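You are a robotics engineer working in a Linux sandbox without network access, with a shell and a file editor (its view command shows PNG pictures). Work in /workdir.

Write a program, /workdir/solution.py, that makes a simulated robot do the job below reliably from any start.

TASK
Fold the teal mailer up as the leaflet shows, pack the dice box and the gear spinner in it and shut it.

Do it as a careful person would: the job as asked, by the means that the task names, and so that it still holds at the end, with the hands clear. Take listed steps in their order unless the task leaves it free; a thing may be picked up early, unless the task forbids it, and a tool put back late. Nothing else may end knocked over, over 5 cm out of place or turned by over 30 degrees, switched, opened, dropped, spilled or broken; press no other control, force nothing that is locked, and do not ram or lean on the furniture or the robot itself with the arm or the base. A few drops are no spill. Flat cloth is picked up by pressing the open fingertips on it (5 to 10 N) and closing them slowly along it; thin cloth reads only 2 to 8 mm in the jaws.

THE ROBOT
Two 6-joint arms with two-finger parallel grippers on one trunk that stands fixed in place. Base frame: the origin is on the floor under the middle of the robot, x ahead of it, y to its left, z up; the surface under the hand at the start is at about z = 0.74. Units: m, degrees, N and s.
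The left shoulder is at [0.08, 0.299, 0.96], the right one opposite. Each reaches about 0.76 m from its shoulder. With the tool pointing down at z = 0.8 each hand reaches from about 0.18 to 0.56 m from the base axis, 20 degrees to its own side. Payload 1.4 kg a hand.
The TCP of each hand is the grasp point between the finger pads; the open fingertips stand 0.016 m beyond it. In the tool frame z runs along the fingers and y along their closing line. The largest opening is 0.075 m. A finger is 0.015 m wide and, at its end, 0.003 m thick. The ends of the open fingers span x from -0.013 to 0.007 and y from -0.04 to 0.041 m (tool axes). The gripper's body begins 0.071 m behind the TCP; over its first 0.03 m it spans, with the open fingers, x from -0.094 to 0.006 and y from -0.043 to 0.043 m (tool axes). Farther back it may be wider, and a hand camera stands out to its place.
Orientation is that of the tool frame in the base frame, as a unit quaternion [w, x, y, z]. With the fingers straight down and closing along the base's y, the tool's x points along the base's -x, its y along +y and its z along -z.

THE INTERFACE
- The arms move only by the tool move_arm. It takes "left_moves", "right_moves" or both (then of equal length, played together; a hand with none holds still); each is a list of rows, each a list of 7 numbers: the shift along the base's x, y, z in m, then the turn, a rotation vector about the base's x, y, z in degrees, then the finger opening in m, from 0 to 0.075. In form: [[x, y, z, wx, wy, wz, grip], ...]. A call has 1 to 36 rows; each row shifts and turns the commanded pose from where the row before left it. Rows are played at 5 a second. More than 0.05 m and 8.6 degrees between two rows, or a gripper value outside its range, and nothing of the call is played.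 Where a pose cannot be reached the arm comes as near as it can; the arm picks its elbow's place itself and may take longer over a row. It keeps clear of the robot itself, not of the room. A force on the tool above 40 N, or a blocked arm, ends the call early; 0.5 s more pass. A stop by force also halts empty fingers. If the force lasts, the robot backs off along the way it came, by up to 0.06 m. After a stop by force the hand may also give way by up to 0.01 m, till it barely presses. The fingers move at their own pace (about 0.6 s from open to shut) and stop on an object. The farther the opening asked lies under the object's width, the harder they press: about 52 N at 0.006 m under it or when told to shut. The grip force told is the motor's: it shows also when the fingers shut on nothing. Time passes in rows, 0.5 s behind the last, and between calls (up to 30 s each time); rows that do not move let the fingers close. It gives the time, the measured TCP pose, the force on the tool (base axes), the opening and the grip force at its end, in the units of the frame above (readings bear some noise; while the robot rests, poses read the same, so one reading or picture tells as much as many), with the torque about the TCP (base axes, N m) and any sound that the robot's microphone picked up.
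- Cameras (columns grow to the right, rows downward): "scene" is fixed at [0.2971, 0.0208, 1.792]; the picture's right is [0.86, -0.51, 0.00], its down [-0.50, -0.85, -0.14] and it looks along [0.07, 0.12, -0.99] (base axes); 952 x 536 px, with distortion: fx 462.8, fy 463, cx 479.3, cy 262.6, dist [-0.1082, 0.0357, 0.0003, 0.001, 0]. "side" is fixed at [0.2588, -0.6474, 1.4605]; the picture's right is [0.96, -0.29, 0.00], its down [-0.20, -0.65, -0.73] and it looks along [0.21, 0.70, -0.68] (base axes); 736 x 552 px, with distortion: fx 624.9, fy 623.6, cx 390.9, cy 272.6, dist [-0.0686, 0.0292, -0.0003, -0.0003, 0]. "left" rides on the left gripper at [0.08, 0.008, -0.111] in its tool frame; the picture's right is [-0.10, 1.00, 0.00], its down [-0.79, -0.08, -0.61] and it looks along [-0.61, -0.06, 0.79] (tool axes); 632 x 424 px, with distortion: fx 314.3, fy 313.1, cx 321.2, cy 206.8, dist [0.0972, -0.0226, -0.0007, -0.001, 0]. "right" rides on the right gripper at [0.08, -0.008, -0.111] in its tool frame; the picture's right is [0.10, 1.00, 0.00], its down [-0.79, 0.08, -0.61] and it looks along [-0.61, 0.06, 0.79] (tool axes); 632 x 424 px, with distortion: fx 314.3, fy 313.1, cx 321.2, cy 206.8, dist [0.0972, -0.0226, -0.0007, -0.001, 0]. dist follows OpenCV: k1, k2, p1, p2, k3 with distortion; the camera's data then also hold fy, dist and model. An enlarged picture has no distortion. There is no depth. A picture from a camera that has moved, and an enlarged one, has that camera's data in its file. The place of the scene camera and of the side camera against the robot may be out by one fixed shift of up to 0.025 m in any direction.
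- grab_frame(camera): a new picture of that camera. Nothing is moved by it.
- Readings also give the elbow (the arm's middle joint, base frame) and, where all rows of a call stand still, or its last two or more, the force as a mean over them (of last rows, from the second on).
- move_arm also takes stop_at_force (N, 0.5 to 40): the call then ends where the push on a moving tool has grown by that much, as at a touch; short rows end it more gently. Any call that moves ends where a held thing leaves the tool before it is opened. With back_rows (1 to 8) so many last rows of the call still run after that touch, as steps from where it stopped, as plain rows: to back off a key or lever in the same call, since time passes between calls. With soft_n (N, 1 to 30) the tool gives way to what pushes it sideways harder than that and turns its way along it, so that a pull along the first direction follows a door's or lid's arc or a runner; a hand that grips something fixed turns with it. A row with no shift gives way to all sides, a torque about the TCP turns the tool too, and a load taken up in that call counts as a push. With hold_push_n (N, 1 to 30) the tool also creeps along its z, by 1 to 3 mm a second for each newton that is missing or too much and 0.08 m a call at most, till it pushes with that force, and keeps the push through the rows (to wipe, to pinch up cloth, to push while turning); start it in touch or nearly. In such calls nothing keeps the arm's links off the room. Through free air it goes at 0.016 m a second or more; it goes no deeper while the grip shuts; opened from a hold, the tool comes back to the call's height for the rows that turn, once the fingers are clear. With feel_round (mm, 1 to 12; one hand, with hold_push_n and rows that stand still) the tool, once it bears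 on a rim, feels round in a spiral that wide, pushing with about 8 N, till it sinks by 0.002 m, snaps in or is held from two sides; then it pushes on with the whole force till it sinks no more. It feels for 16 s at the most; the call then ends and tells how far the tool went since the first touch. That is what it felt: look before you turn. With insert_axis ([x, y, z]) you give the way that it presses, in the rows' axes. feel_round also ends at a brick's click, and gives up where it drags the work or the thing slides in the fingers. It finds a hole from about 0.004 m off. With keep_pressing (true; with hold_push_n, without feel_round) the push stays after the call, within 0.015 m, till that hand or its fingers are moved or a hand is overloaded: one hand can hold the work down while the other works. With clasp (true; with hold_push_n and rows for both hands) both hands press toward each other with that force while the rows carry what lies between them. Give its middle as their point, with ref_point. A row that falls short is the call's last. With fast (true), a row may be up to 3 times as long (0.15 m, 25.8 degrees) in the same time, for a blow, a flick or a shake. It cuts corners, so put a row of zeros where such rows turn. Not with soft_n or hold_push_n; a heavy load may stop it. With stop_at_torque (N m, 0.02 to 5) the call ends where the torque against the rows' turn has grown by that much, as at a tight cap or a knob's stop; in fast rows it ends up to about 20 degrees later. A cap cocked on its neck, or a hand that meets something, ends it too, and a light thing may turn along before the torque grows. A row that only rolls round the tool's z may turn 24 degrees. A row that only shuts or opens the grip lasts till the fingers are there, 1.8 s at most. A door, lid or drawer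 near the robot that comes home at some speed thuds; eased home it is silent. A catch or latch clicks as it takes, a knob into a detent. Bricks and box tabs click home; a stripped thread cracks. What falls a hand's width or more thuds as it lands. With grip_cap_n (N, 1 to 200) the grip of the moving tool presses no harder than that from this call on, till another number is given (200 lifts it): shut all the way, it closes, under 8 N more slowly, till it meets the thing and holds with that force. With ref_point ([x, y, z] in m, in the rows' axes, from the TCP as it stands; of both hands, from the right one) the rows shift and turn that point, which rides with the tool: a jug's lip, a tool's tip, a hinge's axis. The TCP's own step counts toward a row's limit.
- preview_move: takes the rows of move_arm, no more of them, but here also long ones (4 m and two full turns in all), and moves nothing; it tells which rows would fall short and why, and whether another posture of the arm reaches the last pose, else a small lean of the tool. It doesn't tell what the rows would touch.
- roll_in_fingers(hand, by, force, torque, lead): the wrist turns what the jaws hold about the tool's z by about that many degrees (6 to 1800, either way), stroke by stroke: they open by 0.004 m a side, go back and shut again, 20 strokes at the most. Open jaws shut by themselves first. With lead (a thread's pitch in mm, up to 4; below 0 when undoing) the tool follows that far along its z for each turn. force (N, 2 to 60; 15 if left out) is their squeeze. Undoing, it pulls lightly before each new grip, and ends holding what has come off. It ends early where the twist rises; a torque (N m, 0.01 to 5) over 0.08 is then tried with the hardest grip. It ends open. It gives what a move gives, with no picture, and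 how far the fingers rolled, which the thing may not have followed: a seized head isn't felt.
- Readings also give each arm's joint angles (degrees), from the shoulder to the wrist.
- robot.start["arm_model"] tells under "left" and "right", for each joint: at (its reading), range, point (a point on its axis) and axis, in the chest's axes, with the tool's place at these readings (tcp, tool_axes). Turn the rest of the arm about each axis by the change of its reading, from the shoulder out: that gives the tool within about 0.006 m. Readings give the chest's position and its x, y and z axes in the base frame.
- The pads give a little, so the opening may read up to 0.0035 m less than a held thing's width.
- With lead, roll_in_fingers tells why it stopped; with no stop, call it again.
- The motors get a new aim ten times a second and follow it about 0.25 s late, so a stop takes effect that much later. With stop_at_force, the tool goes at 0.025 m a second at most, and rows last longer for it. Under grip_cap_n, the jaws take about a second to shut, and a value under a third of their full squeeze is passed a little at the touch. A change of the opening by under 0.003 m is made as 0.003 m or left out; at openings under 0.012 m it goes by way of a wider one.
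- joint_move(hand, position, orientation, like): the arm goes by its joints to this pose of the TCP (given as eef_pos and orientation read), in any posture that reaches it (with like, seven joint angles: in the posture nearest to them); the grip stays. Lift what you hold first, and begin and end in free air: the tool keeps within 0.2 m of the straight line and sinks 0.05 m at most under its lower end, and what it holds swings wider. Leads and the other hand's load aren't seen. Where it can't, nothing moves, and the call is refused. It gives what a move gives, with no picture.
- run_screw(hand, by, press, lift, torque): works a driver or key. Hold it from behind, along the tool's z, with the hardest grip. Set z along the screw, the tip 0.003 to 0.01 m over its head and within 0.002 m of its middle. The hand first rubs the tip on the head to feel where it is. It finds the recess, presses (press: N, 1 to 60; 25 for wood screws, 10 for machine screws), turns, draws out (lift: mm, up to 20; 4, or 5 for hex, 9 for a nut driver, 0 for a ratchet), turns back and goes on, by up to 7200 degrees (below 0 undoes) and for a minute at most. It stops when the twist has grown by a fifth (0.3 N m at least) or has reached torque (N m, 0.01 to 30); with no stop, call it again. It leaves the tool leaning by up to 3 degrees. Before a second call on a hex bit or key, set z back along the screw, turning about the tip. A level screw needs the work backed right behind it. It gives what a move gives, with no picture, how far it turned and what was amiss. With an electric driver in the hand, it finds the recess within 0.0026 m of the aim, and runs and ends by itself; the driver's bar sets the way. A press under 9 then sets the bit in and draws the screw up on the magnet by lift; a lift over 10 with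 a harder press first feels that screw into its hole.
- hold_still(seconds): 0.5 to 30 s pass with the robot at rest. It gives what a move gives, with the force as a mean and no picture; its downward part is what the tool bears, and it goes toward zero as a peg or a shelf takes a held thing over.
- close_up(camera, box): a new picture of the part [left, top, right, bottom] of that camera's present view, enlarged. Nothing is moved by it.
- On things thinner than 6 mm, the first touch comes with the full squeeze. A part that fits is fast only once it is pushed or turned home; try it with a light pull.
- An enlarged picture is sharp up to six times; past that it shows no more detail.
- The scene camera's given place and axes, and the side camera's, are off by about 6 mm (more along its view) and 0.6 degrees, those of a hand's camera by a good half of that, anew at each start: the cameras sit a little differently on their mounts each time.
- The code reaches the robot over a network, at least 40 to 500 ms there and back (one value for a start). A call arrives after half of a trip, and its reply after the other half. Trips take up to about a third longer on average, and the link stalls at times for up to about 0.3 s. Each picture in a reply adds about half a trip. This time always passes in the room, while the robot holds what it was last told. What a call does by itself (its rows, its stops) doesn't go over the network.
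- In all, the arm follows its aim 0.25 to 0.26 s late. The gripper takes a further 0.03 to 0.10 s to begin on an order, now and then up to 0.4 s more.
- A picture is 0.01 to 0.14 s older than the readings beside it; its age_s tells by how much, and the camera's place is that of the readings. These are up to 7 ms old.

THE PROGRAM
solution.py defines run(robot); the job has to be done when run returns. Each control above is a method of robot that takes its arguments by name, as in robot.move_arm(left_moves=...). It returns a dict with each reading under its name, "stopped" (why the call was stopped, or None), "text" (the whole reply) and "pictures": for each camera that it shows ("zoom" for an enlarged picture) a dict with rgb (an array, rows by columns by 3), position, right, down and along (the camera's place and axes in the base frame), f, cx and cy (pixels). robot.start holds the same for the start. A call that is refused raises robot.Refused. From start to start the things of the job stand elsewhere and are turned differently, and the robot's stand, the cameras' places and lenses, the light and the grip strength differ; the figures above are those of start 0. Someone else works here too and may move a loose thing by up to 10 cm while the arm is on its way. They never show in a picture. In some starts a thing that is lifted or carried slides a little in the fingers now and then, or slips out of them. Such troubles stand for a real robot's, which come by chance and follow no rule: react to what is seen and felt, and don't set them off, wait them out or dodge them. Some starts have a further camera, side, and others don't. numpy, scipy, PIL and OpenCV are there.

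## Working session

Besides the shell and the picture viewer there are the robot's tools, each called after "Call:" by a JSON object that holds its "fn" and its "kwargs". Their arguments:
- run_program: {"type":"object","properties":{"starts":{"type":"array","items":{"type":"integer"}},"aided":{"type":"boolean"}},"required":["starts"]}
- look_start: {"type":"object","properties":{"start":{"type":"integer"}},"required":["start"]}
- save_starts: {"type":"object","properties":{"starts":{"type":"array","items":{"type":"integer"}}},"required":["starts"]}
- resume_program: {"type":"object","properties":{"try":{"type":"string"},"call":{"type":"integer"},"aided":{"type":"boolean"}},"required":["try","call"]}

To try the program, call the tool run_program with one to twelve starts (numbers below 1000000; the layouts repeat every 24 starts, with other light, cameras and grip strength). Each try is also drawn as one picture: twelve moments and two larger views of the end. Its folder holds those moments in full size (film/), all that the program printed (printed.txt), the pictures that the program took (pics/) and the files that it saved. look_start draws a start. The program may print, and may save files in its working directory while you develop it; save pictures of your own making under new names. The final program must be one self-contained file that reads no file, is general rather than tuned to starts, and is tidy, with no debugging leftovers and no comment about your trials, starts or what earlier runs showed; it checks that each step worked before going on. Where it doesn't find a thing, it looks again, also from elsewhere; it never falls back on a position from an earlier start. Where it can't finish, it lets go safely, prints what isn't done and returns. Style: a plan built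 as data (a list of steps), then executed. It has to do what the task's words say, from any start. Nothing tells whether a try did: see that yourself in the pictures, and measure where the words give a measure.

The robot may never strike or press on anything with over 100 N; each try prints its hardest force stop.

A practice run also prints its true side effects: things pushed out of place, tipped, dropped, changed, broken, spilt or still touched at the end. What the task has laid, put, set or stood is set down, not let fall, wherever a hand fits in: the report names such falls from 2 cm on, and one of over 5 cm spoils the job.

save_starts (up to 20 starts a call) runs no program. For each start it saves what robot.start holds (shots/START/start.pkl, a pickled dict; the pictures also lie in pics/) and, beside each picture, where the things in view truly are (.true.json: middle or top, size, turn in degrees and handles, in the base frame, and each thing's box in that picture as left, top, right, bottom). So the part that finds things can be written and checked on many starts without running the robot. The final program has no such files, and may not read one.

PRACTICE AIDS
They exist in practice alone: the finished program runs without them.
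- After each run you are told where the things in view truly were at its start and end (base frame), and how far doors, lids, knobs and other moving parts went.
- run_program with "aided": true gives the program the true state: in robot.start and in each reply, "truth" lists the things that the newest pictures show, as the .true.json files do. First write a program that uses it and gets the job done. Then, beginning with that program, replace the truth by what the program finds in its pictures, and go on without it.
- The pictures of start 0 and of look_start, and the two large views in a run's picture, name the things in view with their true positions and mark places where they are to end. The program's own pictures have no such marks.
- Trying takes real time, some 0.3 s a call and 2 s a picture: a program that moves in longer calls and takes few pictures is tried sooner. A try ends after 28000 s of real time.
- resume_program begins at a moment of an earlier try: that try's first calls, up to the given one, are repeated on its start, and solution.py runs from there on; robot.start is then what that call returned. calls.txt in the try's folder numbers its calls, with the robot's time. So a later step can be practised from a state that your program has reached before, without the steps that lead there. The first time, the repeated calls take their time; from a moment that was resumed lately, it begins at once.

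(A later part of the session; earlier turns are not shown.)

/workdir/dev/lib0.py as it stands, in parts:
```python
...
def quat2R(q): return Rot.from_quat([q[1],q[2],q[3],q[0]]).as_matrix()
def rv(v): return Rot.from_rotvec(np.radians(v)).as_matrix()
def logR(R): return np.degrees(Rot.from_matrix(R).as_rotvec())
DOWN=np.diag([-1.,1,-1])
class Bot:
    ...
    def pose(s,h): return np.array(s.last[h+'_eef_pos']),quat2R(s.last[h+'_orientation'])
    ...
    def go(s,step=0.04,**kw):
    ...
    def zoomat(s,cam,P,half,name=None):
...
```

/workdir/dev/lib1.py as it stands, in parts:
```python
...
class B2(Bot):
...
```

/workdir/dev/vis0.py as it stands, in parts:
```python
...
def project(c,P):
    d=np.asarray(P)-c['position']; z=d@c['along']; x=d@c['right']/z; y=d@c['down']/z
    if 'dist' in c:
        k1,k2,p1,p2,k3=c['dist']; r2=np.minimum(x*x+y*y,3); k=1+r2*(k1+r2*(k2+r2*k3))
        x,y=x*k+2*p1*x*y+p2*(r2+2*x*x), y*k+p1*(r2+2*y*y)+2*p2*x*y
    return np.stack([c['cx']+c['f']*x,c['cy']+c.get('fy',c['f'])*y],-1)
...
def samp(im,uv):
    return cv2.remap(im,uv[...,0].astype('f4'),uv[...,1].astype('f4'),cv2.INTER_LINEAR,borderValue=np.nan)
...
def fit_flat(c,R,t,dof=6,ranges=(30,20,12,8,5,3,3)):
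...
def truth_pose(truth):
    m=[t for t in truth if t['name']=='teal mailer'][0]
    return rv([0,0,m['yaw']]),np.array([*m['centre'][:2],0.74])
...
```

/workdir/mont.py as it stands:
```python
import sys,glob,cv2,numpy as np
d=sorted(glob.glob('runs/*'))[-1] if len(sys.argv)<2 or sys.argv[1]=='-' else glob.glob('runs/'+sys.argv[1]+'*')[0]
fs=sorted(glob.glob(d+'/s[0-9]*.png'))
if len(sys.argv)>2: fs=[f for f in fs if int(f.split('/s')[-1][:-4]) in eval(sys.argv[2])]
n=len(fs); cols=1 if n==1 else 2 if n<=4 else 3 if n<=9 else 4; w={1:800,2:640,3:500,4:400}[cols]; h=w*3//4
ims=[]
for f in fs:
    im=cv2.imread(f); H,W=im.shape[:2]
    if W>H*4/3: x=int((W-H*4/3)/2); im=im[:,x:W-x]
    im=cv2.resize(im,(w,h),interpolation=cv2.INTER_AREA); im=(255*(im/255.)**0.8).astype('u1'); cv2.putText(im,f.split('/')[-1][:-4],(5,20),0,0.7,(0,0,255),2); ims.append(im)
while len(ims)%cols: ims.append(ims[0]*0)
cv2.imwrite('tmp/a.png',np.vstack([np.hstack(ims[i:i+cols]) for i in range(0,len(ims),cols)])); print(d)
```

```bash
cd /workdir; d=$(python3 mont.py); cut -c1-150 $d/log.txt | sed 's/| \[0.489, -0.047, 0.741\] -84.0 0//'
```

```text
look left 128 0.13 [ 4.5 -4.7  2.7] [-0.8 -0.2  2. ]
look right 178 0.13 [ 2.8 -1.6 17. ] [ 2.4  1.5 -2.2]
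hover left 4.8 at [-79.4 -10.4  16.8] cmd [-45.  -0.  10.] rot [ 0.1  0.1 -0.9] F [ 2.7  2.4 -0.2] w 0.0   
hover right 4.8 at [217.8  26.   12.6] cmd [218.  25.  10.] rot [ 0.4 -0.2  0.4] F [-0.  -4.5  0.1] w 0.0749   
look left 115 0.14 [ 2.9 -3.6  2. ] [-1.  -0.3  2. ]
look right 138 0.14 [ 4.9 -3.7 17. ] [ 2.5  1.5 -2.3]
hover left 4.8 at [-78.   -8.9  17.9] cmd [-43.6   1.5  10.9] rot [ 0.1  0.1 -0.9] F [ 2.7  2.4 -0.3] w 0.0   
hover right 4.8 at [215.4  24.5  12.6] cmd [215.6  23.5  10. ] rot [ 0.4 -0.2  0.4] F [ 0.  -4.5  0.1] w 0.0749   
  snap 1  
6 left 6.5 at [-82.5 -14.6   7.6] cmd [-45.  -0.   6.] rot [-1.   1.  -0.6] F [-1.1 -0.9 -0.3] w 0.0   
4 left 7.3 at [-82.8 -14.    7.4] cmd [-45.  -0.   4.] rot [-1.   1.  -0.6] F [ 0.3 -0.2  0.2] w 0.0   
2 left 8.1 at [-80.3 -11.3   7.7] cmd [-45.  -0.   2.] rot [-0.3  0.5 -0.6] F [ 1.6  1.8 -0.2] w 0.0   
0 left 8.9 at [-80.3 -10.6   7.4] cmd [-45.  -0.   0.] rot [-0.2  0.4 -0.6] F [ 3.2  3.5 -0.3] w 0.0   
-2 left 9.7 at [-79.3 -10.1   7.1] cmd [-45.  -0.  -2.] rot [-0.1  0.2 -0.6] F [0.9 1.1 0.4] w 0.0   
-4 left 10.5 at [-79.2  -9.6   5.9] cmd [-45.  -0.  -4.] rot [-0.   0.1 -0.6] F [-0.4 -1.7  1. ] w 0.0   
-6 left 11.3 at [-78.9  -9.3   5.9] cmd [-45.  -0.  -6.] rot [ 0.1  0.1 -0.6] F [-0.7  0.2  1. ] w 0.0   
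-8 left 12.1 at [-78.9  -9.5   3.6] cmd [-45.  -0.  -8.] rot [ 0.1 -0.  -0.6] F [0.4 1.5 1.4] w 0.0   
6 right 12.8 at [217.7  25.4   8.9] cmd [218.  25.   6.] rot [ 0.2 -0.3  0.4] F [-2.1 -2.9  0. ] w 0.0749   
4 right 13.6 at [217.8  25.5   8.2] cmd [218.  25.   4.] rot [ 0.2 -0.3  0.4] F [-0.9 -3.2 -0.3] w 0.0749   
2 right 14.4 at [217.6  25.4   7.2] cmd [218.  25.   2.] rot [ 0.2 -0.3  0.4] F [-0.3 -1.2  1.7] w 0.0749   
0 right 15.2 at [217.7  25.5   5.2] cmd [218.  25.  -0.] rot [ 0.1 -0.3  0.4] F [-0.7 -2.3  0.9] w 0.0749   
-2 right 16.0 at [218.1  26.8   3.9] cmd [218.  25.  -2.] rot [ 0.5 -0.3  0.5] F [0.3 1.7 0.3] w 0.0749   
-4 right 16.8 at [218.   27.1   2.8] cmd [218.  25.  -4.] rot [ 0.5 -0.3  0.5] F [-0.4  2.2  0.5] w 0.0749   
  snap 2  
214 right 18.0 at [216.5  26.4   0.7] cmd [214.  25.  -3.] rot [ 0.3 -0.3  0.4] F [ 0.3  3.6 -0.2] w 0.0749   
210 right 18.8 at [213.6  25.3  -0.6] cmd [210.  25.  -3.] rot [-0.  -0.3  0.2] F [-0.1 -0.5  1. ] w 0.0749   
206 right 19.6 at [209.   23.1  -4.4] cmd [206.  25.  -3.] rot [-0.4 -0.3  0.2] F [ 0.9 -4.2 -0.4] w 0.0749   
202 right 20.4 at [206.6  23.6  -4.2] cmd [202.  25.  -3.] rot [-0.3 -0.3  0.2] F [1.4 5.3 1.7] w 0.0749   
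  snap 3  
(202, 0) right 21.6 at [206.4  22.9  -4.1] cmd [202.  25.  -0.] rot [-0.5 -0.3  0.1] F [0.1 2.4 0.1] w 0.0749   
(202, 3) right 22.5 at [206.2  22.3  -2.6] cmd [202.  25.   3.] rot [-0.7 -0.3  0.2] F [-0.2 -4.   0.9] w 0.0749   
(202, 6) right 23.3 at [206.   21.3  -1.9] cmd [202.  25.   6.] rot [-1.  -0.2  0.2] F [ 1.2 -0.2  0.1] w 0.0749   
  snap 4  
(201, 10) right 24.5 at [204.5  20.8   0.3] cmd [201.  25.  10.] rot [-1.1 -0.2  0.2] F [ 1.  -0.9 -0.2] w 0.0749   
(199, 15) right 25.3 at [203.   19.9   4.7] cmd [199.  25.  15.] rot [-1.3 -0.2  0.3] F [ 0.5 -0.7 -1.3] w 0.0749   
  snap 5  
(195, 25) right 26.5 at [198.5  20.6  13.9] cmd [195.  25.  25.] rot [-1.3 -0.2  0.3] F [ 0.4  0.2 -1.2] w 0.0749   
(185, 35) right 27.3 at [188.2  21.1  24.4] cmd [185.  25.  35.] rot [-1.2 -0.2  0.2] F [ 0.4  3.3 -1.5] w 0.0749   
  snap 6  
```

View /workdir/tmp/a.png

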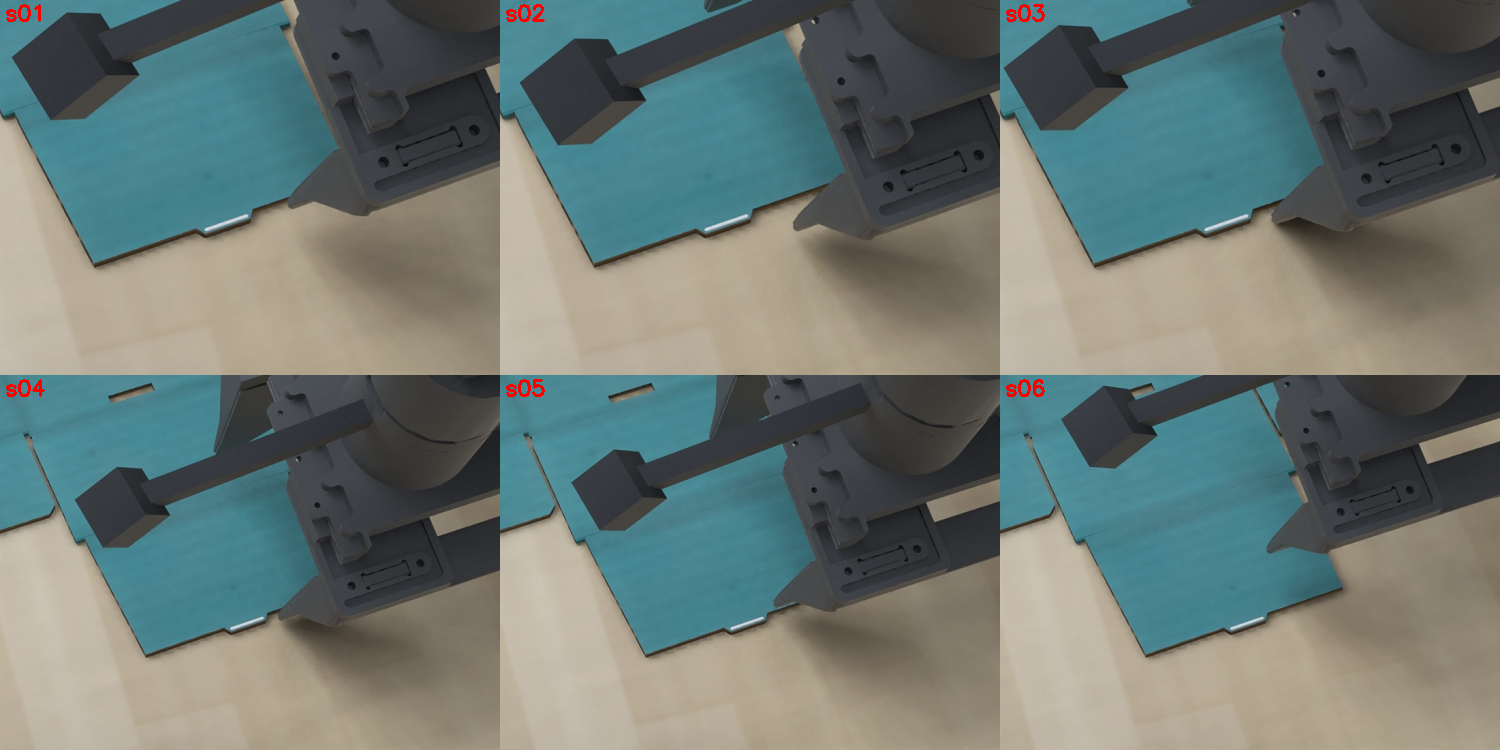

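View /workdir/runs/006_start12/film.png

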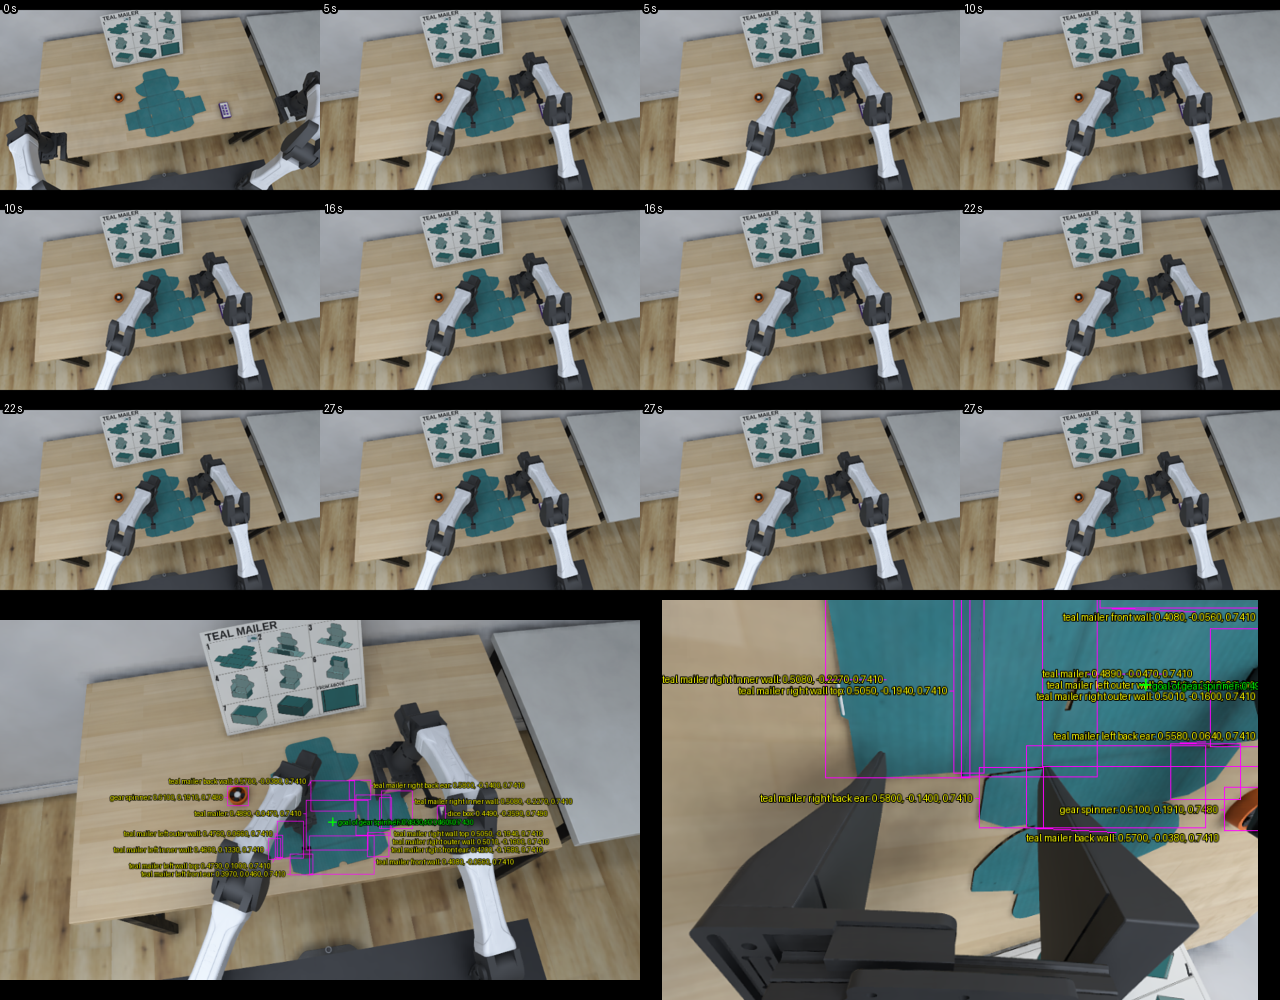

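```bash
cd /workdir; cat > dev/kin.py <<'E'
JI=[0,1,3,4,5,6]
def skew(a): return np.array([[0,-a[2],a[1]],[a[2],0,-a[0]],[-a[1],a[0],0]])
class Kin:
    def __init__(s,start,h):
        m=start['arm_model'][h]; c=np.array(start['chest position']); A=np.array(start['chest axes']).T
        s.q0=np.radians(np.array(m['at'])[JI]); s.ax=np.array(m['axis'])[JI]@A.T; s.ax/=np.linalg.norm(s.ax,axis=1)[:,None]
        s.pt=np.array(m['point'])[JI]@A.T+c; s.lim=np.radians(np.array(m['range'])[JI])
        s.p0=A@np.array(m['tcp'])+c; U,_,V=np.linalg.svd(A@np.array(m['tool_axes']).T); s.R0=U@V
        s.K=[skew(a) for a in s.ax]; s.K2=[k@k for k in s.K]
    def fk(s,q):
        R=np.eye(3); t=np.zeros(3); ax=[]; pt=[]
        for i in range(6):
            ax.append(R@s.ax[i]); pt.append(R@s.pt[i]+t); d=q[i]-s.q0[i]
            R=R@(np.eye(3)+np.sin(d)*s.K[i]+(1-np.cos(d))*s.K2[i]); t=pt[-1]-R@s.pt[i]
        return R@s.p0+t,R@s.R0,np.array(ax),np.array(pt)
    def jac(s,q):
        p,R,ax,pt=s.fk(q); return p,R,np.vstack([np.cross(ax,p-pt).T,ax.T])
    def ik(s,p,R,q,n=40):
        q=np.array(q,float)
        for i in range(n):
            p1,R1,J=s.jac(q); e=np.r_[p-p1,0.2*Rot.from_matrix(R@R1.T).as_rotvec()]; J[3:]*=0.2
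            if np.abs(e).max()<2e-5: break
            d=np.linalg.solve(J.T@J+1e-4*np.eye(6),J.T@e); q=np.clip(q+d*min(1,0.4/np.abs(d).max()),s.lim[:,0],s.lim[:,1])
        return q,np.linalg.norm(e)
def joints(r,h): return np.radians(np.array(r[h+'_joint angles'])[JI])
E
cat > exp/e4.py <<'E'
def run(robot):
    b=B2(robot); rng=np.random.default_rng(1); D=[]
    park={'left':[0.25,0.45,0.95],'right':[0.25,-0.45,0.95]}
    b.go(left=(park['left'],DOWN,None),right=(park['right'],DOWN,None))
    for h,sg in(('left',1),('right',-1)):
        K=Kin(robot.start,h); q=joints(b.last,h); n=0
        while n<36:
            R=rv([0,0,rng.uniform(-90,90)-sg*35])@rv([rng.uniform(-35,35),rng.uniform(-40,15),0])@DOWN
            p=np.array([rng.uniform(0.25,0.5),sg*rng.uniform(-0.08,0.25),rng.uniform(0.83,0.93)])
            q2,e=K.ik(p,R,q)
            if e>1e-4 or np.degrees(np.minimum(q2-K.lim[:,0],K.lim[:,1]-q2)).min()<12 or q2[2]>np.radians(160): continue
            cp=p+R@[0.08,0,-0.111]; al=R@[-0.5,0,0.86]; hit=cp+al*(0.74-cp[2])/al[2]
            if np.linalg.norm(hit-b.t0-b.R0@[0,0.05,0])>0.13: continue
            if n%3==2:
                p=b.cmd[h][0]+rng.normal(0,0.006,3); R=rv(rng.normal(0,2,3))@b.cmd[h][1]
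            q_prev=joints(b.last,h)
            r=b.go(**{h:(p,R,0.075)}); q=joints(r,h); n+=1
            c=robot.grab_frame(camera=h)['pictures'][h]
            Rm,t,k,e=fit_flat(c,b.R0,b.t0,6,(45,30,20,12,8,5,3,3))
            D.append(dict(h=h,q=q,qprev=q_prev,cmd=(p,R),pose=b.pose(h),cam={k:v for k,v in c.items() if k!='rgb'},fit=(Rm,t,k,e),F=r[h+'_force'],text=r['text']))
        b.go(**{h:(park[h],DOWN,None)})
    r=b.zoomat('scene',b.t0,0.25)
    pickle.dump((D,r['truth'],{k:v for k,v in robot.start.items() if k!='pictures'}),open('cal.pkl','wb'))
E
cat > mk.sh <<'E'
cat dev/lib0.py dev/vis0.py dev/kin.py dev/lib1.py exp/$1.py > solution.py
E
sh mk.sh e4
```

```text
(no output)
```

Call:
{"fn": "run_program", "kwargs": {"starts": [22,8], "aided": true}}

```text
start 22: the program ran to its end; ended at 148 s after 148 calls; force stops 0; side effects: none; picture: runs/007_start22/film.png
truly, at the start (base frame, m): teal mailer middle [0.38, 0.037, 0.741], turned -85.0 degrees; dice box middle [0.351, -0.26, 0.749], turned 95.0 degrees; teal mailer inside top [0.384, 0.037, 0.743], turned -85.0 degrees; gear spinner middle [0.537, 0.261, 0.748], turned 26.0 degrees; teal mailer right inner wall middle [0.397, -0.143, 0.741], turned to -0.0 degrees (shut 90.0, open 0.0); teal mailer right wall top middle [0.394, -0.11, 0.741], turned to -0.0 degrees (shut 90.0, open 0.0); teal mailer right outer wall middle [0.391, -0.076, 0.741], turned to -0.0 degrees (shut 90.0, open 0.0); teal mailer right front ear middle [0.309, -0.072, 0.741], turned to -0.0 degrees (shut 90.0, open 0.0); teal mailer right back ear middle [0.47, -0.058, 0.741], turned to 0.0 degrees (shut 90.0, open 0.0); teal mailer front wall middle [0.299, 0.03, 0.741], turned to 0.0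 degrees (shut 90.0, open 0.0); teal mailer right lid wing middle [0.551, -0.042, 0.741], turned to 0.0 degrees (shut 90.0, open 0.0); teal mailer back wall middle [0.462, 0.045, 0.741], turned to -0.0 degrees (shut 90.0, open 0.0); teal mailer lid middle [0.542, 0.052, 0.741], turned to -0.0 degrees (shut 90.0, open 0.0); teal mailer left inner wall middle [0.364, 0.217, 0.741], turned to -0.0 degrees (shut 90.0, open 0.0); teal mailer left front ear middle [0.291, 0.132, 0.741], turned to -0.0 degrees (shut 90.0, open 0.0); teal mailer left outer wall middle [0.37, 0.151, 0.741], turned to -0.0 degrees (shut 90.0, open 0.0)
truly, at the end (base frame, m): teal mailer middle [0.38, 0.037, 0.741], turned -85.0 degrees; dice box middle [0.351, -0.26, 0.749], turned 95.0 degrees; teal mailer inside top [0.384, 0.037, 0.743], turned -85.0 degrees; gear spinner middle [0.537, 0.261, 0.748], turned 26.0 degrees; teal mailer left inner wall middle [0.364, 0.217, 0.741], turned to -0.0 degrees (shut 90.0, open 0.0); teal mailer left wall top middle [0.367, 0.184, 0.741], turned to -0.0 degrees (shut 90.0, open 0.0); teal mailer left front ear middle [0.291, 0.132, 0.741], turned to -0.0 degrees (shut 90.0, open 0.0); teal mailer left outer wall middle [0.37, 0.151, 0.741], turned to -0.0 degrees (shut 90.0, open 0.0); teal mailer right inner wall middle [0.397, -0.143, 0.741], turned to -0.0 degrees (shut 90.0, open 0.0); teal mailer left back ear middle [0.451, 0.146, 0.741], turned to 0.0 degrees (shut 90.0, open 0.0); teal mailer right wall top middle [0.394, -0.11, 0.741], turned to -0.0 degrees (shut 90.0, open 0.0); teal mailer right front ear middle [0.309, -0.072, 0.741], turned to -0.0 degrees (shut 90.0, open 0.0); teal mailer right outer wall middle [0.391, -0.076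, 0.741], turned to -0.0 degrees (shut 90.0, open 0.0)
truly, parts that move: teal mailer right inner wall turns from 90 (shut) to 0 (open) degrees: -0 at the start, -0 to -0 on the way, -0 at the end; teal mailer right wall top turns from 90 (shut) to 0 (open) degrees: -0 at the start, -0 to -0 on the way, -0 at the end; teal mailer right outer wall turns from 90 (shut) to 0 (open) degrees: -0 at the start, -0 to -0 on the way, -0 at the end; teal mailer right front ear turns from 90 (shut) to 0 (open) degrees: -0 at the start, -0 to -0 on the way, -0 at the end; teal mailer right back ear turns from 90 (shut) to 0 (open) degrees: 0 at the start, 0 to 0 on the way, 0 at the end; teal mailer front wall turns from 90 (shut) to 0 (open) degrees: 0 at the start, 0 to 0 on the way, 0 at the end; teal mailer right lid wing turns from 90 (shut) to 0 (open) degrees: 0 at the start, 0 to 0 on the way, 0 at the end; teal mailer back wall turns from 90 (shut) to 0 (open) degrees: -0 at the start, -0 to -0 on the way, -0 at the end

start 8: the program ran to its end; ended at 227 s after 148 calls; force stops 0; side effects: none; picture: runs/007_start8/film.png
truly, at the start (base frame, m): teal mailer middle [0.357, 0.067, 0.741], turned -69.0 degrees; dice box middle [0.428, -0.211, 0.749], turned 52.0 degrees; teal mailer inside top [0.36, 0.068, 0.743], turned -69.0 degrees; gear spinner middle [0.301, 0.348, 0.748], turned 7.0 degrees; teal mailer left inner wall middle [0.293, 0.236, 0.741], turned to -0.0 degrees (shut 90.0, open 0.0); teal mailer left wall top middle [0.304, 0.205, 0.741], turned to -0.0 degrees (shut 90.0, open 0.0); teal mailer left outer wall middle [0.316, 0.173, 0.741], turned to -0.0 degrees (shut 90.0, open 0.0); teal mailer left back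 ear middle [0.396, 0.191, 0.741], turned to 0.0 degrees (shut 90.0, open 0.0); teal mailer left front ear middle [0.245, 0.134, 0.741], turned to -0.0 degrees (shut 90.0, open 0.0); teal mailer right front ear middle [0.318, -0.058, 0.741], turned to -0.0 degrees (shut 90.0, open 0.0); teal mailer front wall middle [0.28, 0.038, 0.741], turned to 0.0 degrees (shut 90.0, open 0.0); teal mailer left lid wing middle [0.475, 0.213, 0.741], turned to 0.0 degrees (shut 90.0, open 0.0); teal mailer right outer wall middle [0.397, -0.04, 0.741], turned to -0.0 degrees (shut 90.0, open 0.0); teal mailer back wall middle [0.434, 0.096, 0.741], turned to -0.0 degrees (shut 90.0, open 0.0); teal mailer right wall top middle [0.409, -0.071, 0.741], turned to -0.0 degrees (shut 90.0, open 0.0); teal mailer right inner wall middle [0.421, -0.102, 0.741], turned to -0.0 degrees (shut 90.0, open 0.0)
truly, at the end (base frame, m): teal mailer middle [0.357, 0.067, 0.741], turned -69.0 degrees; dice box middle [0.428, -0.211, 0.749], turned 52.0 degrees; teal mailer inside top [0.36, 0.068, 0.743], turned -69.0 degrees; gear spinner middle [0.301, 0.348, 0.748], turned 7.0 degrees; teal mailer left inner wall middle [0.293, 0.236, 0.741], turned to -0.0 degrees (shut 90.0, open 0.0); teal mailer left wall top middle [0.304, 0.205, 0.741], turned to -0.0 degrees (shut 90.0, open 0.0); teal mailer left outer wall middle [0.316, 0.173, 0.741], turned to -0.0 degrees (shut 90.0, open 0.0); teal mailer left back ear middle [0.396, 0.191, 0.741], turned to 0.0 degrees (shut 90.0, open 0.0); teal mailer left front ear middle [0.245, 0.134, 0.741], turned to -0.0 degrees (shut 90.0, open 0.0); teal mailer left lid wing middle [0.475, 0.213, 0.741], turned to 0.0 degrees (shut 90.0, open 0.0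); teal mailer back wall middle [0.434, 0.096, 0.741], turned to -0.0 degrees (shut 90.0, open 0.0); teal mailer right inner wall middle [0.421, -0.102, 0.741], turned to -0.0 degrees (shut 90.0, open 0.0)
truly, parts that move: teal mailer left inner wall turns from 90 (shut) to 0 (open) degrees: -0 at the start, -0 to -0 on the way, -0 at the end; teal mailer left wall top turns from 90 (shut) to 0 (open) degrees: -0 at the start, -0 to -0 on the way, -0 at the end; teal mailer left outer wall turns from 90 (shut) to 0 (open) degrees: -0 at the start, -0 to -0 on the way, -0 at the end; teal mailer left back ear turns from 90 (shut) to 0 (open) degrees: 0 at the start, 0 to 0 on the way, 0 at the end; teal mailer left front ear turns from 90 (shut) to 0 (open) degrees: -0 at the start, -0 to -0 on the way, -0 at the end; teal mailer right front ear turns from 90 (shut) to 0 (open) degrees: -0 at the start, -0 to -0 on the way, -0 at the end; teal mailer front wall turns from 90 (shut) to 0 (open) degrees: 0 at the start, 0 to 0 on the way, 0 at the end; teal mailer left lid wing turns from 90 (shut) to 0 (open) degrees: 0 at the start, 0 to 0 on the way, 0 at the end
```

```bash
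cd /workdir; cat > tmp/cal1.py <<'E'
exec(open('dev/lib0.py').read()); exec(open('dev/vis0.py').read()); exec(open('dev/kin.py').read())
from scipy.optimize import least_squares
import glob
def camR(c):
    U,_,V=np.linalg.svd(np.c_[c['right'],c['down'],c['along']]); return U@V
def grav(K,q):
    p,R,ax,pt=K.fk(q)
    coms=[(1,(pt[1]+pt[2])/2,1.47),(2,(pt[2]+pt[3])/2,0.98),(3,pt[4],0.47),(4,pt[5],0.4),(5,p+R@[-0.043,0,-0.08],0.6)]
    return np.array([sum(ax[j]@np.cross(c-pt[j],[0,0,-9.81*m]) for k,c,m in coms if k>=j) for j in range(6)])
for f in sorted(glob.glob('runs/007*/cal.pkl')):
    D,truth,st=pickle.load(open(f,'rb')); R0,t0=truth_pose(truth)
    for h in('left','right'):
        K=Kin(st,h); d=[x for x in D if x['h']==h and x['fit'][2]>90 and x['fit'][3]<0.2]
        fe=np.array([np.r_[(K.fk(x['q'])[0]-x['pose'][0])*1000,logR(K.fk(x['q'])[1]@x['pose'][1].T)] for x in d])
        print(f,h,len(d),'fk-vs-reading',fe.mean(0).round(2),fe.std(0).round(2))
        for x in d:
            x['qc'],e=K.ik(*x['cmd'],x['q']); x['g']=grav(K,x['q']); x['J']=K.jac(x['q'])
        dq=np.degrees([x['q']-x['qc'] for x in d]); dr=np.sign([x['q']-x['qprev'] for x in d])
        print('  track err*dir',np.median(dq*dr,0).round(2),'mean',np.median(dq,0).round(2),'p err',np.median(np.abs([x['pose'][0]-x['cmd'][0] for x in d]),0)*1000)
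        def res(z,mask):
            z=z*mask; out=[]
            Rw=rv([0,0,z[32]])@R0; tw=t0+[z[30]/1000,z[31]/1000,0]
            for x in d:
                dq=np.radians(z[:6]+z[6:12]*x['g']+z[12:18]*np.sign(x['q']-x['qprev'])+z[24:30]*np.tanh(x['g']/0.1)+z[33:39]*np.degrees(x['q']-K.q0)/100)
                p1,R1,_,_=K.fk(x['q']+dq); p0,R0_,_,_=K.fk(x['q'])
                A=R1@R0_.T; p,R=x['pose']; pt=p+p1-p0; Rt=A@R
                Rc=camR(x['cam']); cp=R.T@(x['cam']['position']-p)+z[18:21]/1000; cR=rv(z[21:24])@R.T@Rc
                Rm,tm=x['fit'][:2]; B=Rw@Rm.T; cpt=B@(x['cam']['position']-tm)+tw; cRt=B@Rc
                Rt2=cRt@cR.T; pt2=cpt-Rt2@cp
                out.append(np.r_[(pt2-pt)*1000,logR(Rt2@Rt.T)*4])
            return np.r_[np.array(out).ravel(),z*0.02,z[30:33]*2]
        for name,idx in (('off',[*range(6),*range(18,24)]),('+grav',[*range(12),*range(18,24)]),('+dir',[*range(24)]),('+gsign',[*range(30)]),('+scale',[*range(30),*range(33,39)])):
            m=np.zeros(39); m[idx]=1; m[30:33]=1
            s=least_squares(res,np.zeros(39),args=(m,),loss='soft_l1',max_nfev=15); r=s.fun[:6*len(d)].reshape(-1,6)/[1,1,1,4,4,4]
            print('  ',name,r.std(0).round(2))
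            if name in('+gsign',): print(s.x[:30].reshape(-1,6).round(2))
E
python3 tmp/cal1.py
```

```text
runs/007_start22/cal.pkl left 36 fk-vs-reading [ 0.02 -0.32  0.07 -0.    0.01 -0.02] [0.21 0.22 0.26 0.04 0.07 0.06]
  track err*dir [-0.17 -0.6  -0.53 -0.27 -0.43 -0.16] mean [ 0.13 -0.21  0.53 -0.03  0.4  -0.02] p err [1.9104 1.4858 2.2881]
   off [1.19 1.26 0.79 0.15 0.14 0.18]
   +grav [0.91 1.34 0.81 0.13 0.11 0.18]
   +dir [0.69 0.95 0.82 0.12 0.1  0.13]
   +gsign [0.65 0.91 0.8  0.1  0.1  0.13]
[[ 0.12  0.5  -0.93  1.33  2.11 -1.11]
 [ 0.   -0.03  0.39 -0.13 -0.54 -0.  ]
 [-0.18 -0.03  0.02  0.03 -0.07 -0.04]
 [-4.13 -1.79  1.78 -0.1   0.09 -1.36]
 [-0.    0.5  -0.93  0.23  0.12  0.01]]
   +scale [0.44 0.65 0.64 0.1  0.11 0.17]
runs/007_start22/cal.pkl right 36 fk-vs-reading [ 0.05 -0.27  0.08  0.01 -0.01 -0.03] [0.25 0.26 0.29 0.06 0.06 0.07]
  track err*dir [-0.08 -0.59 -0.33 -0.18 -0.4  -0.21] mean [ 0.15 -0.16  0.09 -0.35  0.08  0.2 ] p err [1.0932 1.1927 2.0961]
   off [0.91 1.48 1.21 0.19 0.11 0.22]
   +grav [0.86 1.35 1.09 0.15 0.12 0.22]
   +dir [0.74 0.96 1.08 0.14 0.1  0.19]
   +gsign [0.73 0.86 1.06 0.13 0.11 0.18]
[[  0.57  -0.21   0.49  -1.51   0.84   7.39]
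 [  0.     0.05  -0.07   0.12  -1.47   0.08]
 [ -0.15  -0.09  -0.08  -0.05  -0.13  -0.06]
 [ -3.32 -18.56  -0.26  -0.09   0.09  -8.84]
 [  0.    -0.21   0.49   0.18   0.22   1.01]]
   +scale [0.58 0.49 0.98 0.16 0.09 0.17]
runs/007_start8/cal.pkl left 36 fk-vs-reading [-0.24 -0.11 -0.12 -0.01  0.02 -0.02] [0.27 0.22 0.2  0.06 0.05 0.07]
  track err*dir [-0.24 -0.63 -0.28 -0.23 -0.26 -0.32] mean [ 0.24 -0.27  0.14 -0.15 -0.12  0.22] p err [0.8356 1.3615 1.5934]
   off [0.88 1.29 0.99 0.14 0.14 0.2 ]
   +grav [0.82 1.36 0.95 0.16 0.08 0.19]
   +dir [0.65 1.17 0.9  0.15 0.09 0.13]
   +gsign [0.7  1.12 0.91 0.13 0.09 0.12]
[[-0.82  0.31  0.19  2.48 -1.05 -3.61]
 [-0.   -0.01 -0.03  0.24 -1.8   0.01]
 [-0.15 -0.01  0.02  0.05 -0.04 -0.03]
 [ 3.67  2.35  2.36 -0.3  -0.5  -1.34]
 [-0.    0.31  0.19  0.11  0.5   0.07]]
   +scale [0.55 0.75 0.84 0.13 0.13 0.16]
runs/007_start8/cal.pkl right 36 fk-vs-reading [-0.21 -0.07 -0.04  0.01  0.03 -0.03] [0.25 0.21 0.26 0.05 0.05 0.06]
  track err*dir [-0.15 -0.6  -0.37 -0.15 -0.32 -0.33] mean [-0.08 -0.71  0.28  0.04 -0.01 -0.08] p err [0.6505 1.18   3.0505]
   off [0.96 1.01 1.   0.14 0.15 0.15]
   +grav [0.73 0.91 0.76 0.15 0.1  0.14]
   +dir [0.63 0.74 0.68 0.14 0.11 0.1 ]
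   +gsign [0.58 0.69 0.68 0.13 0.09 0.1 ]
[[ 0.48 -0.44 -0.31 -1.8   0.41 -0.84]
 [-0.    0.06  0.31  0.15 -1.03  0.23]
 [-0.1  -0.07 -0.06 -0.01 -0.04  0.01]
 [ 1.93  3.5   2.22  0.13 -0.12  0.94]
 [-0.   -0.44 -0.31  0.13  0.31  1.72]]
   +scale [0.47 0.42 0.77 0.12 0.08 0.1 ]
```

```bash
cd /workdir
cat > tmp/t2.py <<'E'
exec(open('dev/lib0.py').read()); exec(open('dev/vis0.py').read())
rows=[]
for h in('left','right'):
  row=[]
  for s in (1,12):
    d=pickle.load(open(f'shots/{s}/start.pkl','rb')); c=d['pictures'][h]
    im=cv2.resize((255*(c['rgb'][130:424,30:600,::-1]/255.)**0.55).astype('u1'),None,fx=1.6,fy=1.6,interpolation=cv2.INTER_CUBIC)
    p=np.array(d[h+'_eef_pos']); R=quat2R(d[h+'_orientation'])
    for P in [(x,y*k,16) for x in(4,-8) for y in(37.5,40.5) for k in(1,-1)]+[(6,y*k,-55) for y in(41,62) for k in(1,-1)]:
        u=(project(c,p+R@np.array(P)/1000)-[30,130]+0.5)*1.6-0.5; cv2.circle(im,tuple(np.round(u).astype(int)),1,(0,0,255),-1)
    row.append(im)
  rows.append(np.hstack(row))
cv2.imwrite('tmp/a.png',np.vstack(rows))
for s in range(6):
    d=pickle.load(open(f'shots/{s}/start.pkl','rb'))
    for h in ('left','right'):
        c=d['pictures'][h]; p=np.array(d[h+'_eef_pos']); R=quat2R(d[h+'_orientation']); print(s,h,c['f'],c['cx'],c['cy'],R.T@(c['position']-p),R.T@c['along'],R.T@c['right'],c['rgb'].shape,d[h+'_width'])
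E
python3 tmp/t2.py
```

```text
0 left 314.3 321.2 206.8 [ 0.08    0.008  -0.1113] [-0.6093 -0.0582  0.7909] [-0.0968  0.9953 -0.0013] (424, 632, 3) 0.0751
0 right 314.3 321.2 206.8 [ 0.0804 -0.0085 -0.1113] [-0.6103  0.0587  0.79  ] [0.0975 0.9952 0.0013] (424, 632, 3) 0.0751
1 left 314.3 321.2 206.8 [ 0.0798  0.0084 -0.1113] [-0.6101 -0.0592  0.7901] [-0.0983  0.9951 -0.0013] (424, 632, 3) 0.075
1 right 314.3 321.2 206.8 [ 0.08   -0.0088 -0.1112] [-0.6095  0.06    0.7905] [ 0.0976  0.9953 -0.0003] (424, 632, 3) 0.075
2 left 314.3 321.2 206.8 [ 0.0805  0.0081 -0.1111] [-0.6101 -0.0597  0.7901] [-0.0985  0.9952 -0.0008] (424, 632, 3) 0.0751
2 right 314.3 321.2 206.8 [ 0.0797 -0.0079 -0.1112] [-0.6087  0.06    0.791 ] [ 0.0973  0.9952 -0.0006] (424, 632, 3) 0.0751
3 left 314.3 321.2 206.8 [ 0.0807  0.008  -0.1111] [-0.6098 -0.0608  0.7902] [-0.0985  0.9951  0.0006] (424, 632, 3) 0.075
3 right 314.3 321.2 206.8 [ 0.0797 -0.0073 -0.1112] [-0.6083  0.0578  0.7916] [0.096  0.9954 0.0012] (424, 632, 3) 0.075
4 left 314.3 321.2 206.8 [ 0.0809  0.0078 -0.1112] [-0.6101 -0.0586  0.7901] [-0.0962  0.9953 -0.0005] (424, 632, 3) 0.075
4 right 314.3 321.2 206.8 [ 0.0804 -0.007  -0.1112] [-0.6109  0.0607  0.7894] [ 0.0989  0.9951 -0.0001] (424, 632, 3) 0.075
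5 left 314.3 321.2 206.8 [ 0.0802  0.0088 -0.1114] [-0.6102 -0.0601  0.7899] [-0.0966  0.9953  0.001 ] (424, 632, 3) 0.0749
5 right 314.3 321.2 206.8 [ 0.08   -0.0085 -0.1112] [-0.6108  0.0604  0.7895] [ 0.0979  0.9952 -0.0004] (424, 632, 3) 0.0749
```

View /workdir/tmp/a.png

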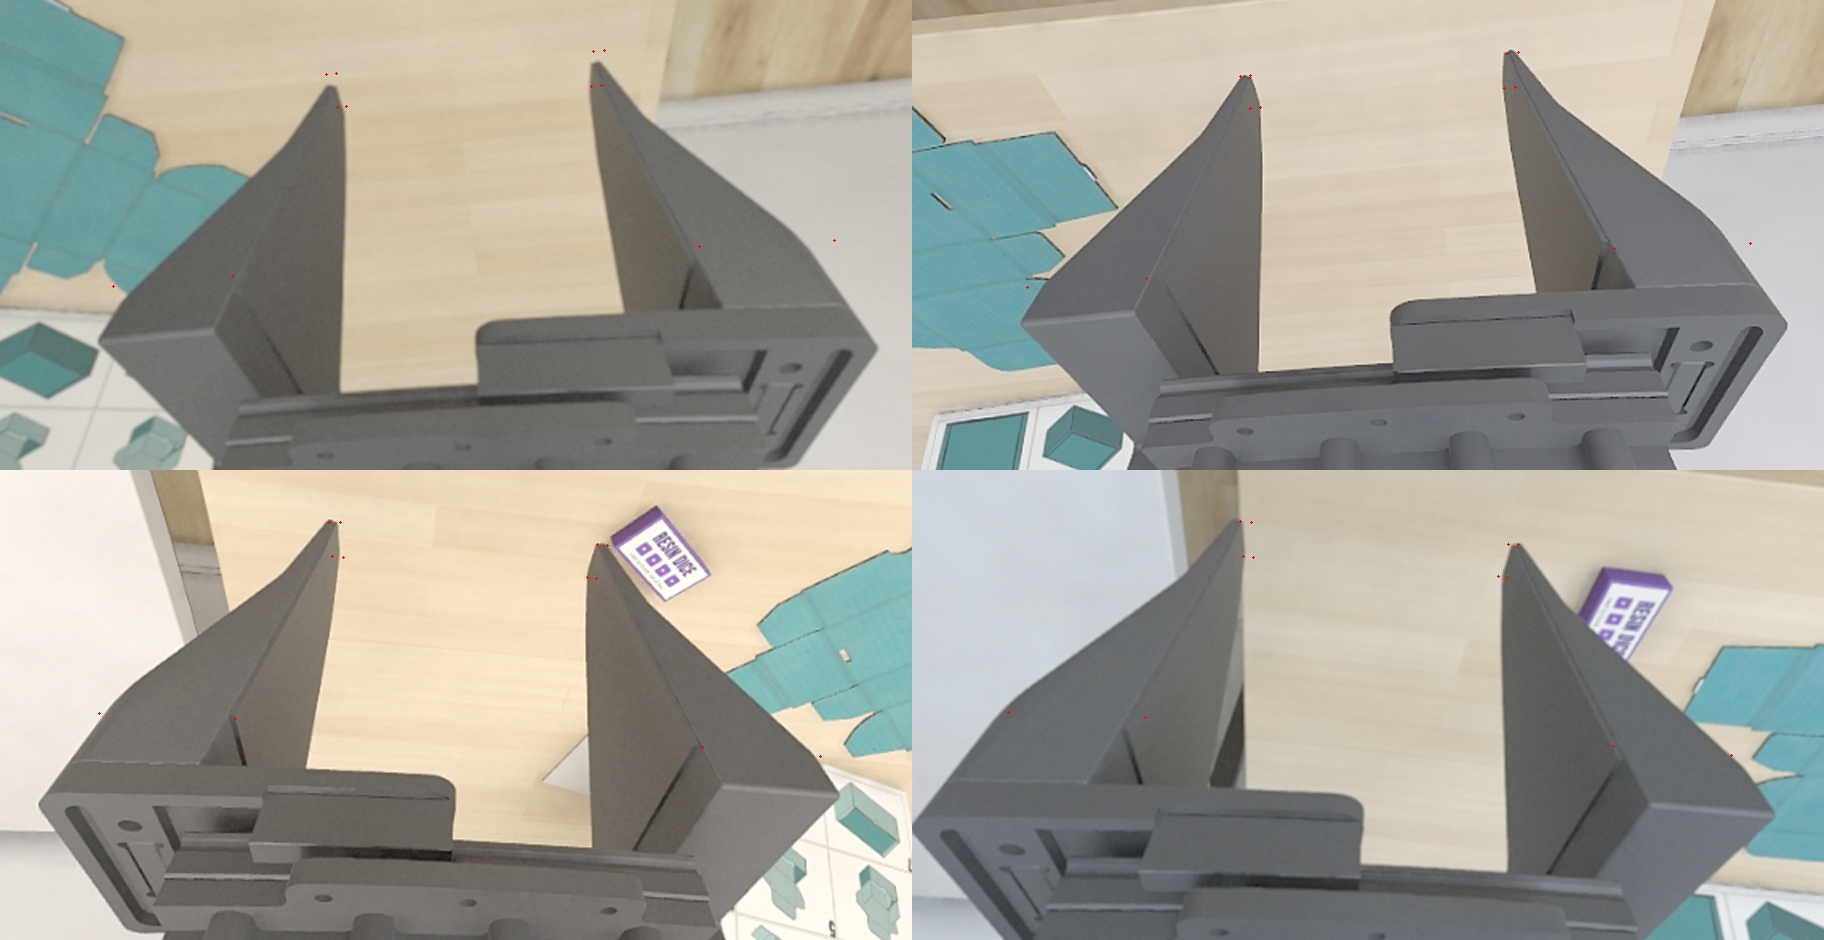

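```bash
cd /workdir; cat > tmp/fing.py <<'E'
exec(open('dev/lib0.py').read()); exec(open('dev/vis0.py').read())
from scipy.optimize import least_squares
def camR(c):
    U,_,V=np.linalg.svd(np.c_[c['right'],c['down'],c['along']]); return U@V
D=[]
for s in range(40):
    d=pickle.load(open(f'shots/{s}/start.pkl','rb'))
    for h in('left','right'):
        c=d['pictures'][h]; p=np.array(d[h+'_eef_pos']); R=quat2R(d[h+'_orientation'])
        D.append(dict(h=h,c=c,L=cv2.GaussianBlur(c['rgb'].astype('f4').mean(2),(0,0),0.6),p=R.T@(c['position']-p),R=R.T@camR(c),z=np.zeros(6)))
NOM={}
for h in('left','right'):
    NOM[h]=(np.mean([x['p'] for x in D if x['h']==h],0),Rot.from_matrix([x['R'] for x in D if x['h']==h]).mean().as_matrix()); print(h,NOM[h][0]*1000,Rot.from_matrix(NOM[h][1]).as_rotvec(degrees=True))
def cam(x,z):
    p,R=NOM[x['h']]; R=rv(z[3:])@R; c=dict(x['c']); c.update(position=p+z[:3]/1000,right=R[:,0],down=R[:,1],along=R[:,2]); return c
# segments: (a,b) in (x,u,z)
V=np.array([[4,3.2,13],[4,6.3,-5],[4,9,-13],[6,20,-38],[2,0,16],[-5,0,16],[-11,0,12],[-22,.3,0],[-26,.5,-4],[-45,1.5,-24],[4,1.0,16],[4,1.8,16]],float)
NS=[8,10,3,6,8,3]
def pts(V):
    P=[];T=[]
    for sg in(1,-1):
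        for k,n in enumerate(NS):
            a,b=V[2*k],V[2*k+1]
            for t in np.linspace(0,1,n):
                q=a+(b-a)*t; d=(b-a) if k<5 else np.array([0,1.,0]); P.append([q[0],sg*(37.5+q[1]),q[2]]); T.append([d[0],sg*d[1],d[2]])
    T=np.array(T); return np.array(P)/1000,T/np.linalg.norm(T,axis=1)[:,None]
SG=np.concatenate([np.repeat([1,1,-1,-1,-1,-1],NS)*sg for sg in(1,-1)])
def match(x,V,rg):
    c=cam(x,x['z']); P,T=pts(V); uv=project(c,P); t=project(c,P+T*1e-4)-uv; t/=np.linalg.norm(t,axis=1)[:,None]; n=np.c_[t[:,1],-t[:,0]]*SG[:,None]
    s=np.arange(-rg-1,rg+1.01,0.5); v=samp(x['L'],uv[:,None]+s[None,:,None]*n[:,None]); d=v[:,4:]-v[:,:-4]; k=np.clip(d.argmax(1),1,d.shape[1]-2); i=np.arange(len(k))
    sub=0.5*(d[i,k-1]-d[i,k+1])/np.minimum(d[i,k-1]-2*d[i,k]+d[i,k+1],-1e-3)
    x['tgt']=uv+(s[2:-2][k]+0.5*np.clip(sub,-1,1))[:,None]*n; x['n']=n; x['ok']=d.max(1)>15
def res(x,z,P): return ((x['tgt']-project(cam(x,z),P))*x['n']).sum(1)*x['ok']
V0=V.copy()
for it,rg in enumerate((16,14,10,8,6,4,3,3,3,3,3,3)):
    P,_=pts(V)
    for x in D:
        match(x,V,rg); x['z']=least_squares(lambda z:np.r_[res(x,z,P),z/[3,3,3,.35,.35,.35]*(2 if it<3 else 0.7)],x['z'],loss='soft_l1',max_nfev=6).x
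    zm={h:np.mean([x['z'] for x in D if x['h']==h],0) for h in NOM}; m=(zm['left']*[1,1,1,1,1,1]+zm['right']*[1,-1,1,-1,1,-1])/2
    for x in D: x['z']=x['z']-m*([1,1,1,1,1,1] if x['h']=='left' else np.array([1,-1,1,-1,1,-1]))*[1,0,1,0,1,0]
    V=least_squares(lambda v:np.concatenate([res(x,x['z'],pts(v.reshape(-1,3))[0]) for x in D]+[(v-V0.ravel())*np.tile([.5,.5,3],12)]),V.ravel(),loss='soft_l1',max_nfev=4).x.reshape(-1,3)
    P,_=pts(V); e=np.array([np.median(np.abs(res(x,x['z'],P))) for x in D])
    if it%3==2: print(it,np.median(e).round(2),e.max().round(2),m.round(2),np.std([x['z'] for x in D],0).round(2))
print(V.round(2).tolist())
x=D[2]; im=cv2.resize(x['c']['rgb'][130:350,100:560,::-1],None,fx=3,fy=3,interpolation=cv2.INTER_CUBIC)
for u in project(cam(x,x['z']),pts(V)[0]): cv2.circle(im,tuple(np.round((u-[100,130]+.5)*3-.5).astype(int)),2,(0,0,255),-1)
cv2.imwrite('tmp/a.png',im)
print([ (x['h'],x['z'].round(1)) for x in (D[44],D[45],D[16],D[17])])
E
time python3 tmp/fing.py
```

```text
left [  80.3716    7.9684 -111.2871] [-28.4404 -31.3693  91.7803]
right [  80.2746   -7.934  -111.2918] [-30.5696 -27.712   81.1192]
2 0.24 0.49 [ 0.96 -0.01  1.62  0.02 -0.85 -0.04] [2.74 1.92 3.4  0.14 0.28 0.1 ]
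5 0.07 0.19 [ 0.29 -0.19  0.35 -0.02 -0.22 -0.1 ] [2.89 1.86 3.47 0.18 0.2  0.2 ]
8 0.06 0.16 [ 0.01 -0.03 -0.    0.01 -0.   -0.05] [2.91 1.93 3.46 0.17 0.19 0.16]
11 0.06 0.12 [ 0.   -0.03 -0.    0.02 -0.   -0.05] [2.91 1.91 3.46 0.17 0.19 0.16]
[[5.06, 3.92, 13.0], [4.87, 7.27, -5.0], [4.97, 9.16, -13.0], [4.79, 19.82, -38.0], [2.01, 0.43, 16.1], [-4.99, 0.47, 16.09], [-10.23, 0.55, 11.98], [-21.47, 0.76, -0.01], [-25.14, 1.09, -4.02], [-43.58, 2.39, -24.03], [8.41, 1.0, 16.04], [8.85, 1.8, 16.04]]
[('left', array([-2.9,  1. ,  0.8, -0. ,  0.2, -0.2])), ('right', array([ 1.3, -0.3, -2.4, -0.1,  0.1, -0.1])), ('left', array([ 5.1,  5.7, -0.7, -0.1, -0.3, -0.2])), ('right', array([ 3.2,  0.8,  0.8, -0.1,  0.1,  0. ]))]
real	0m51.573s
user	0m50.463s
sys	0m0.598s
```

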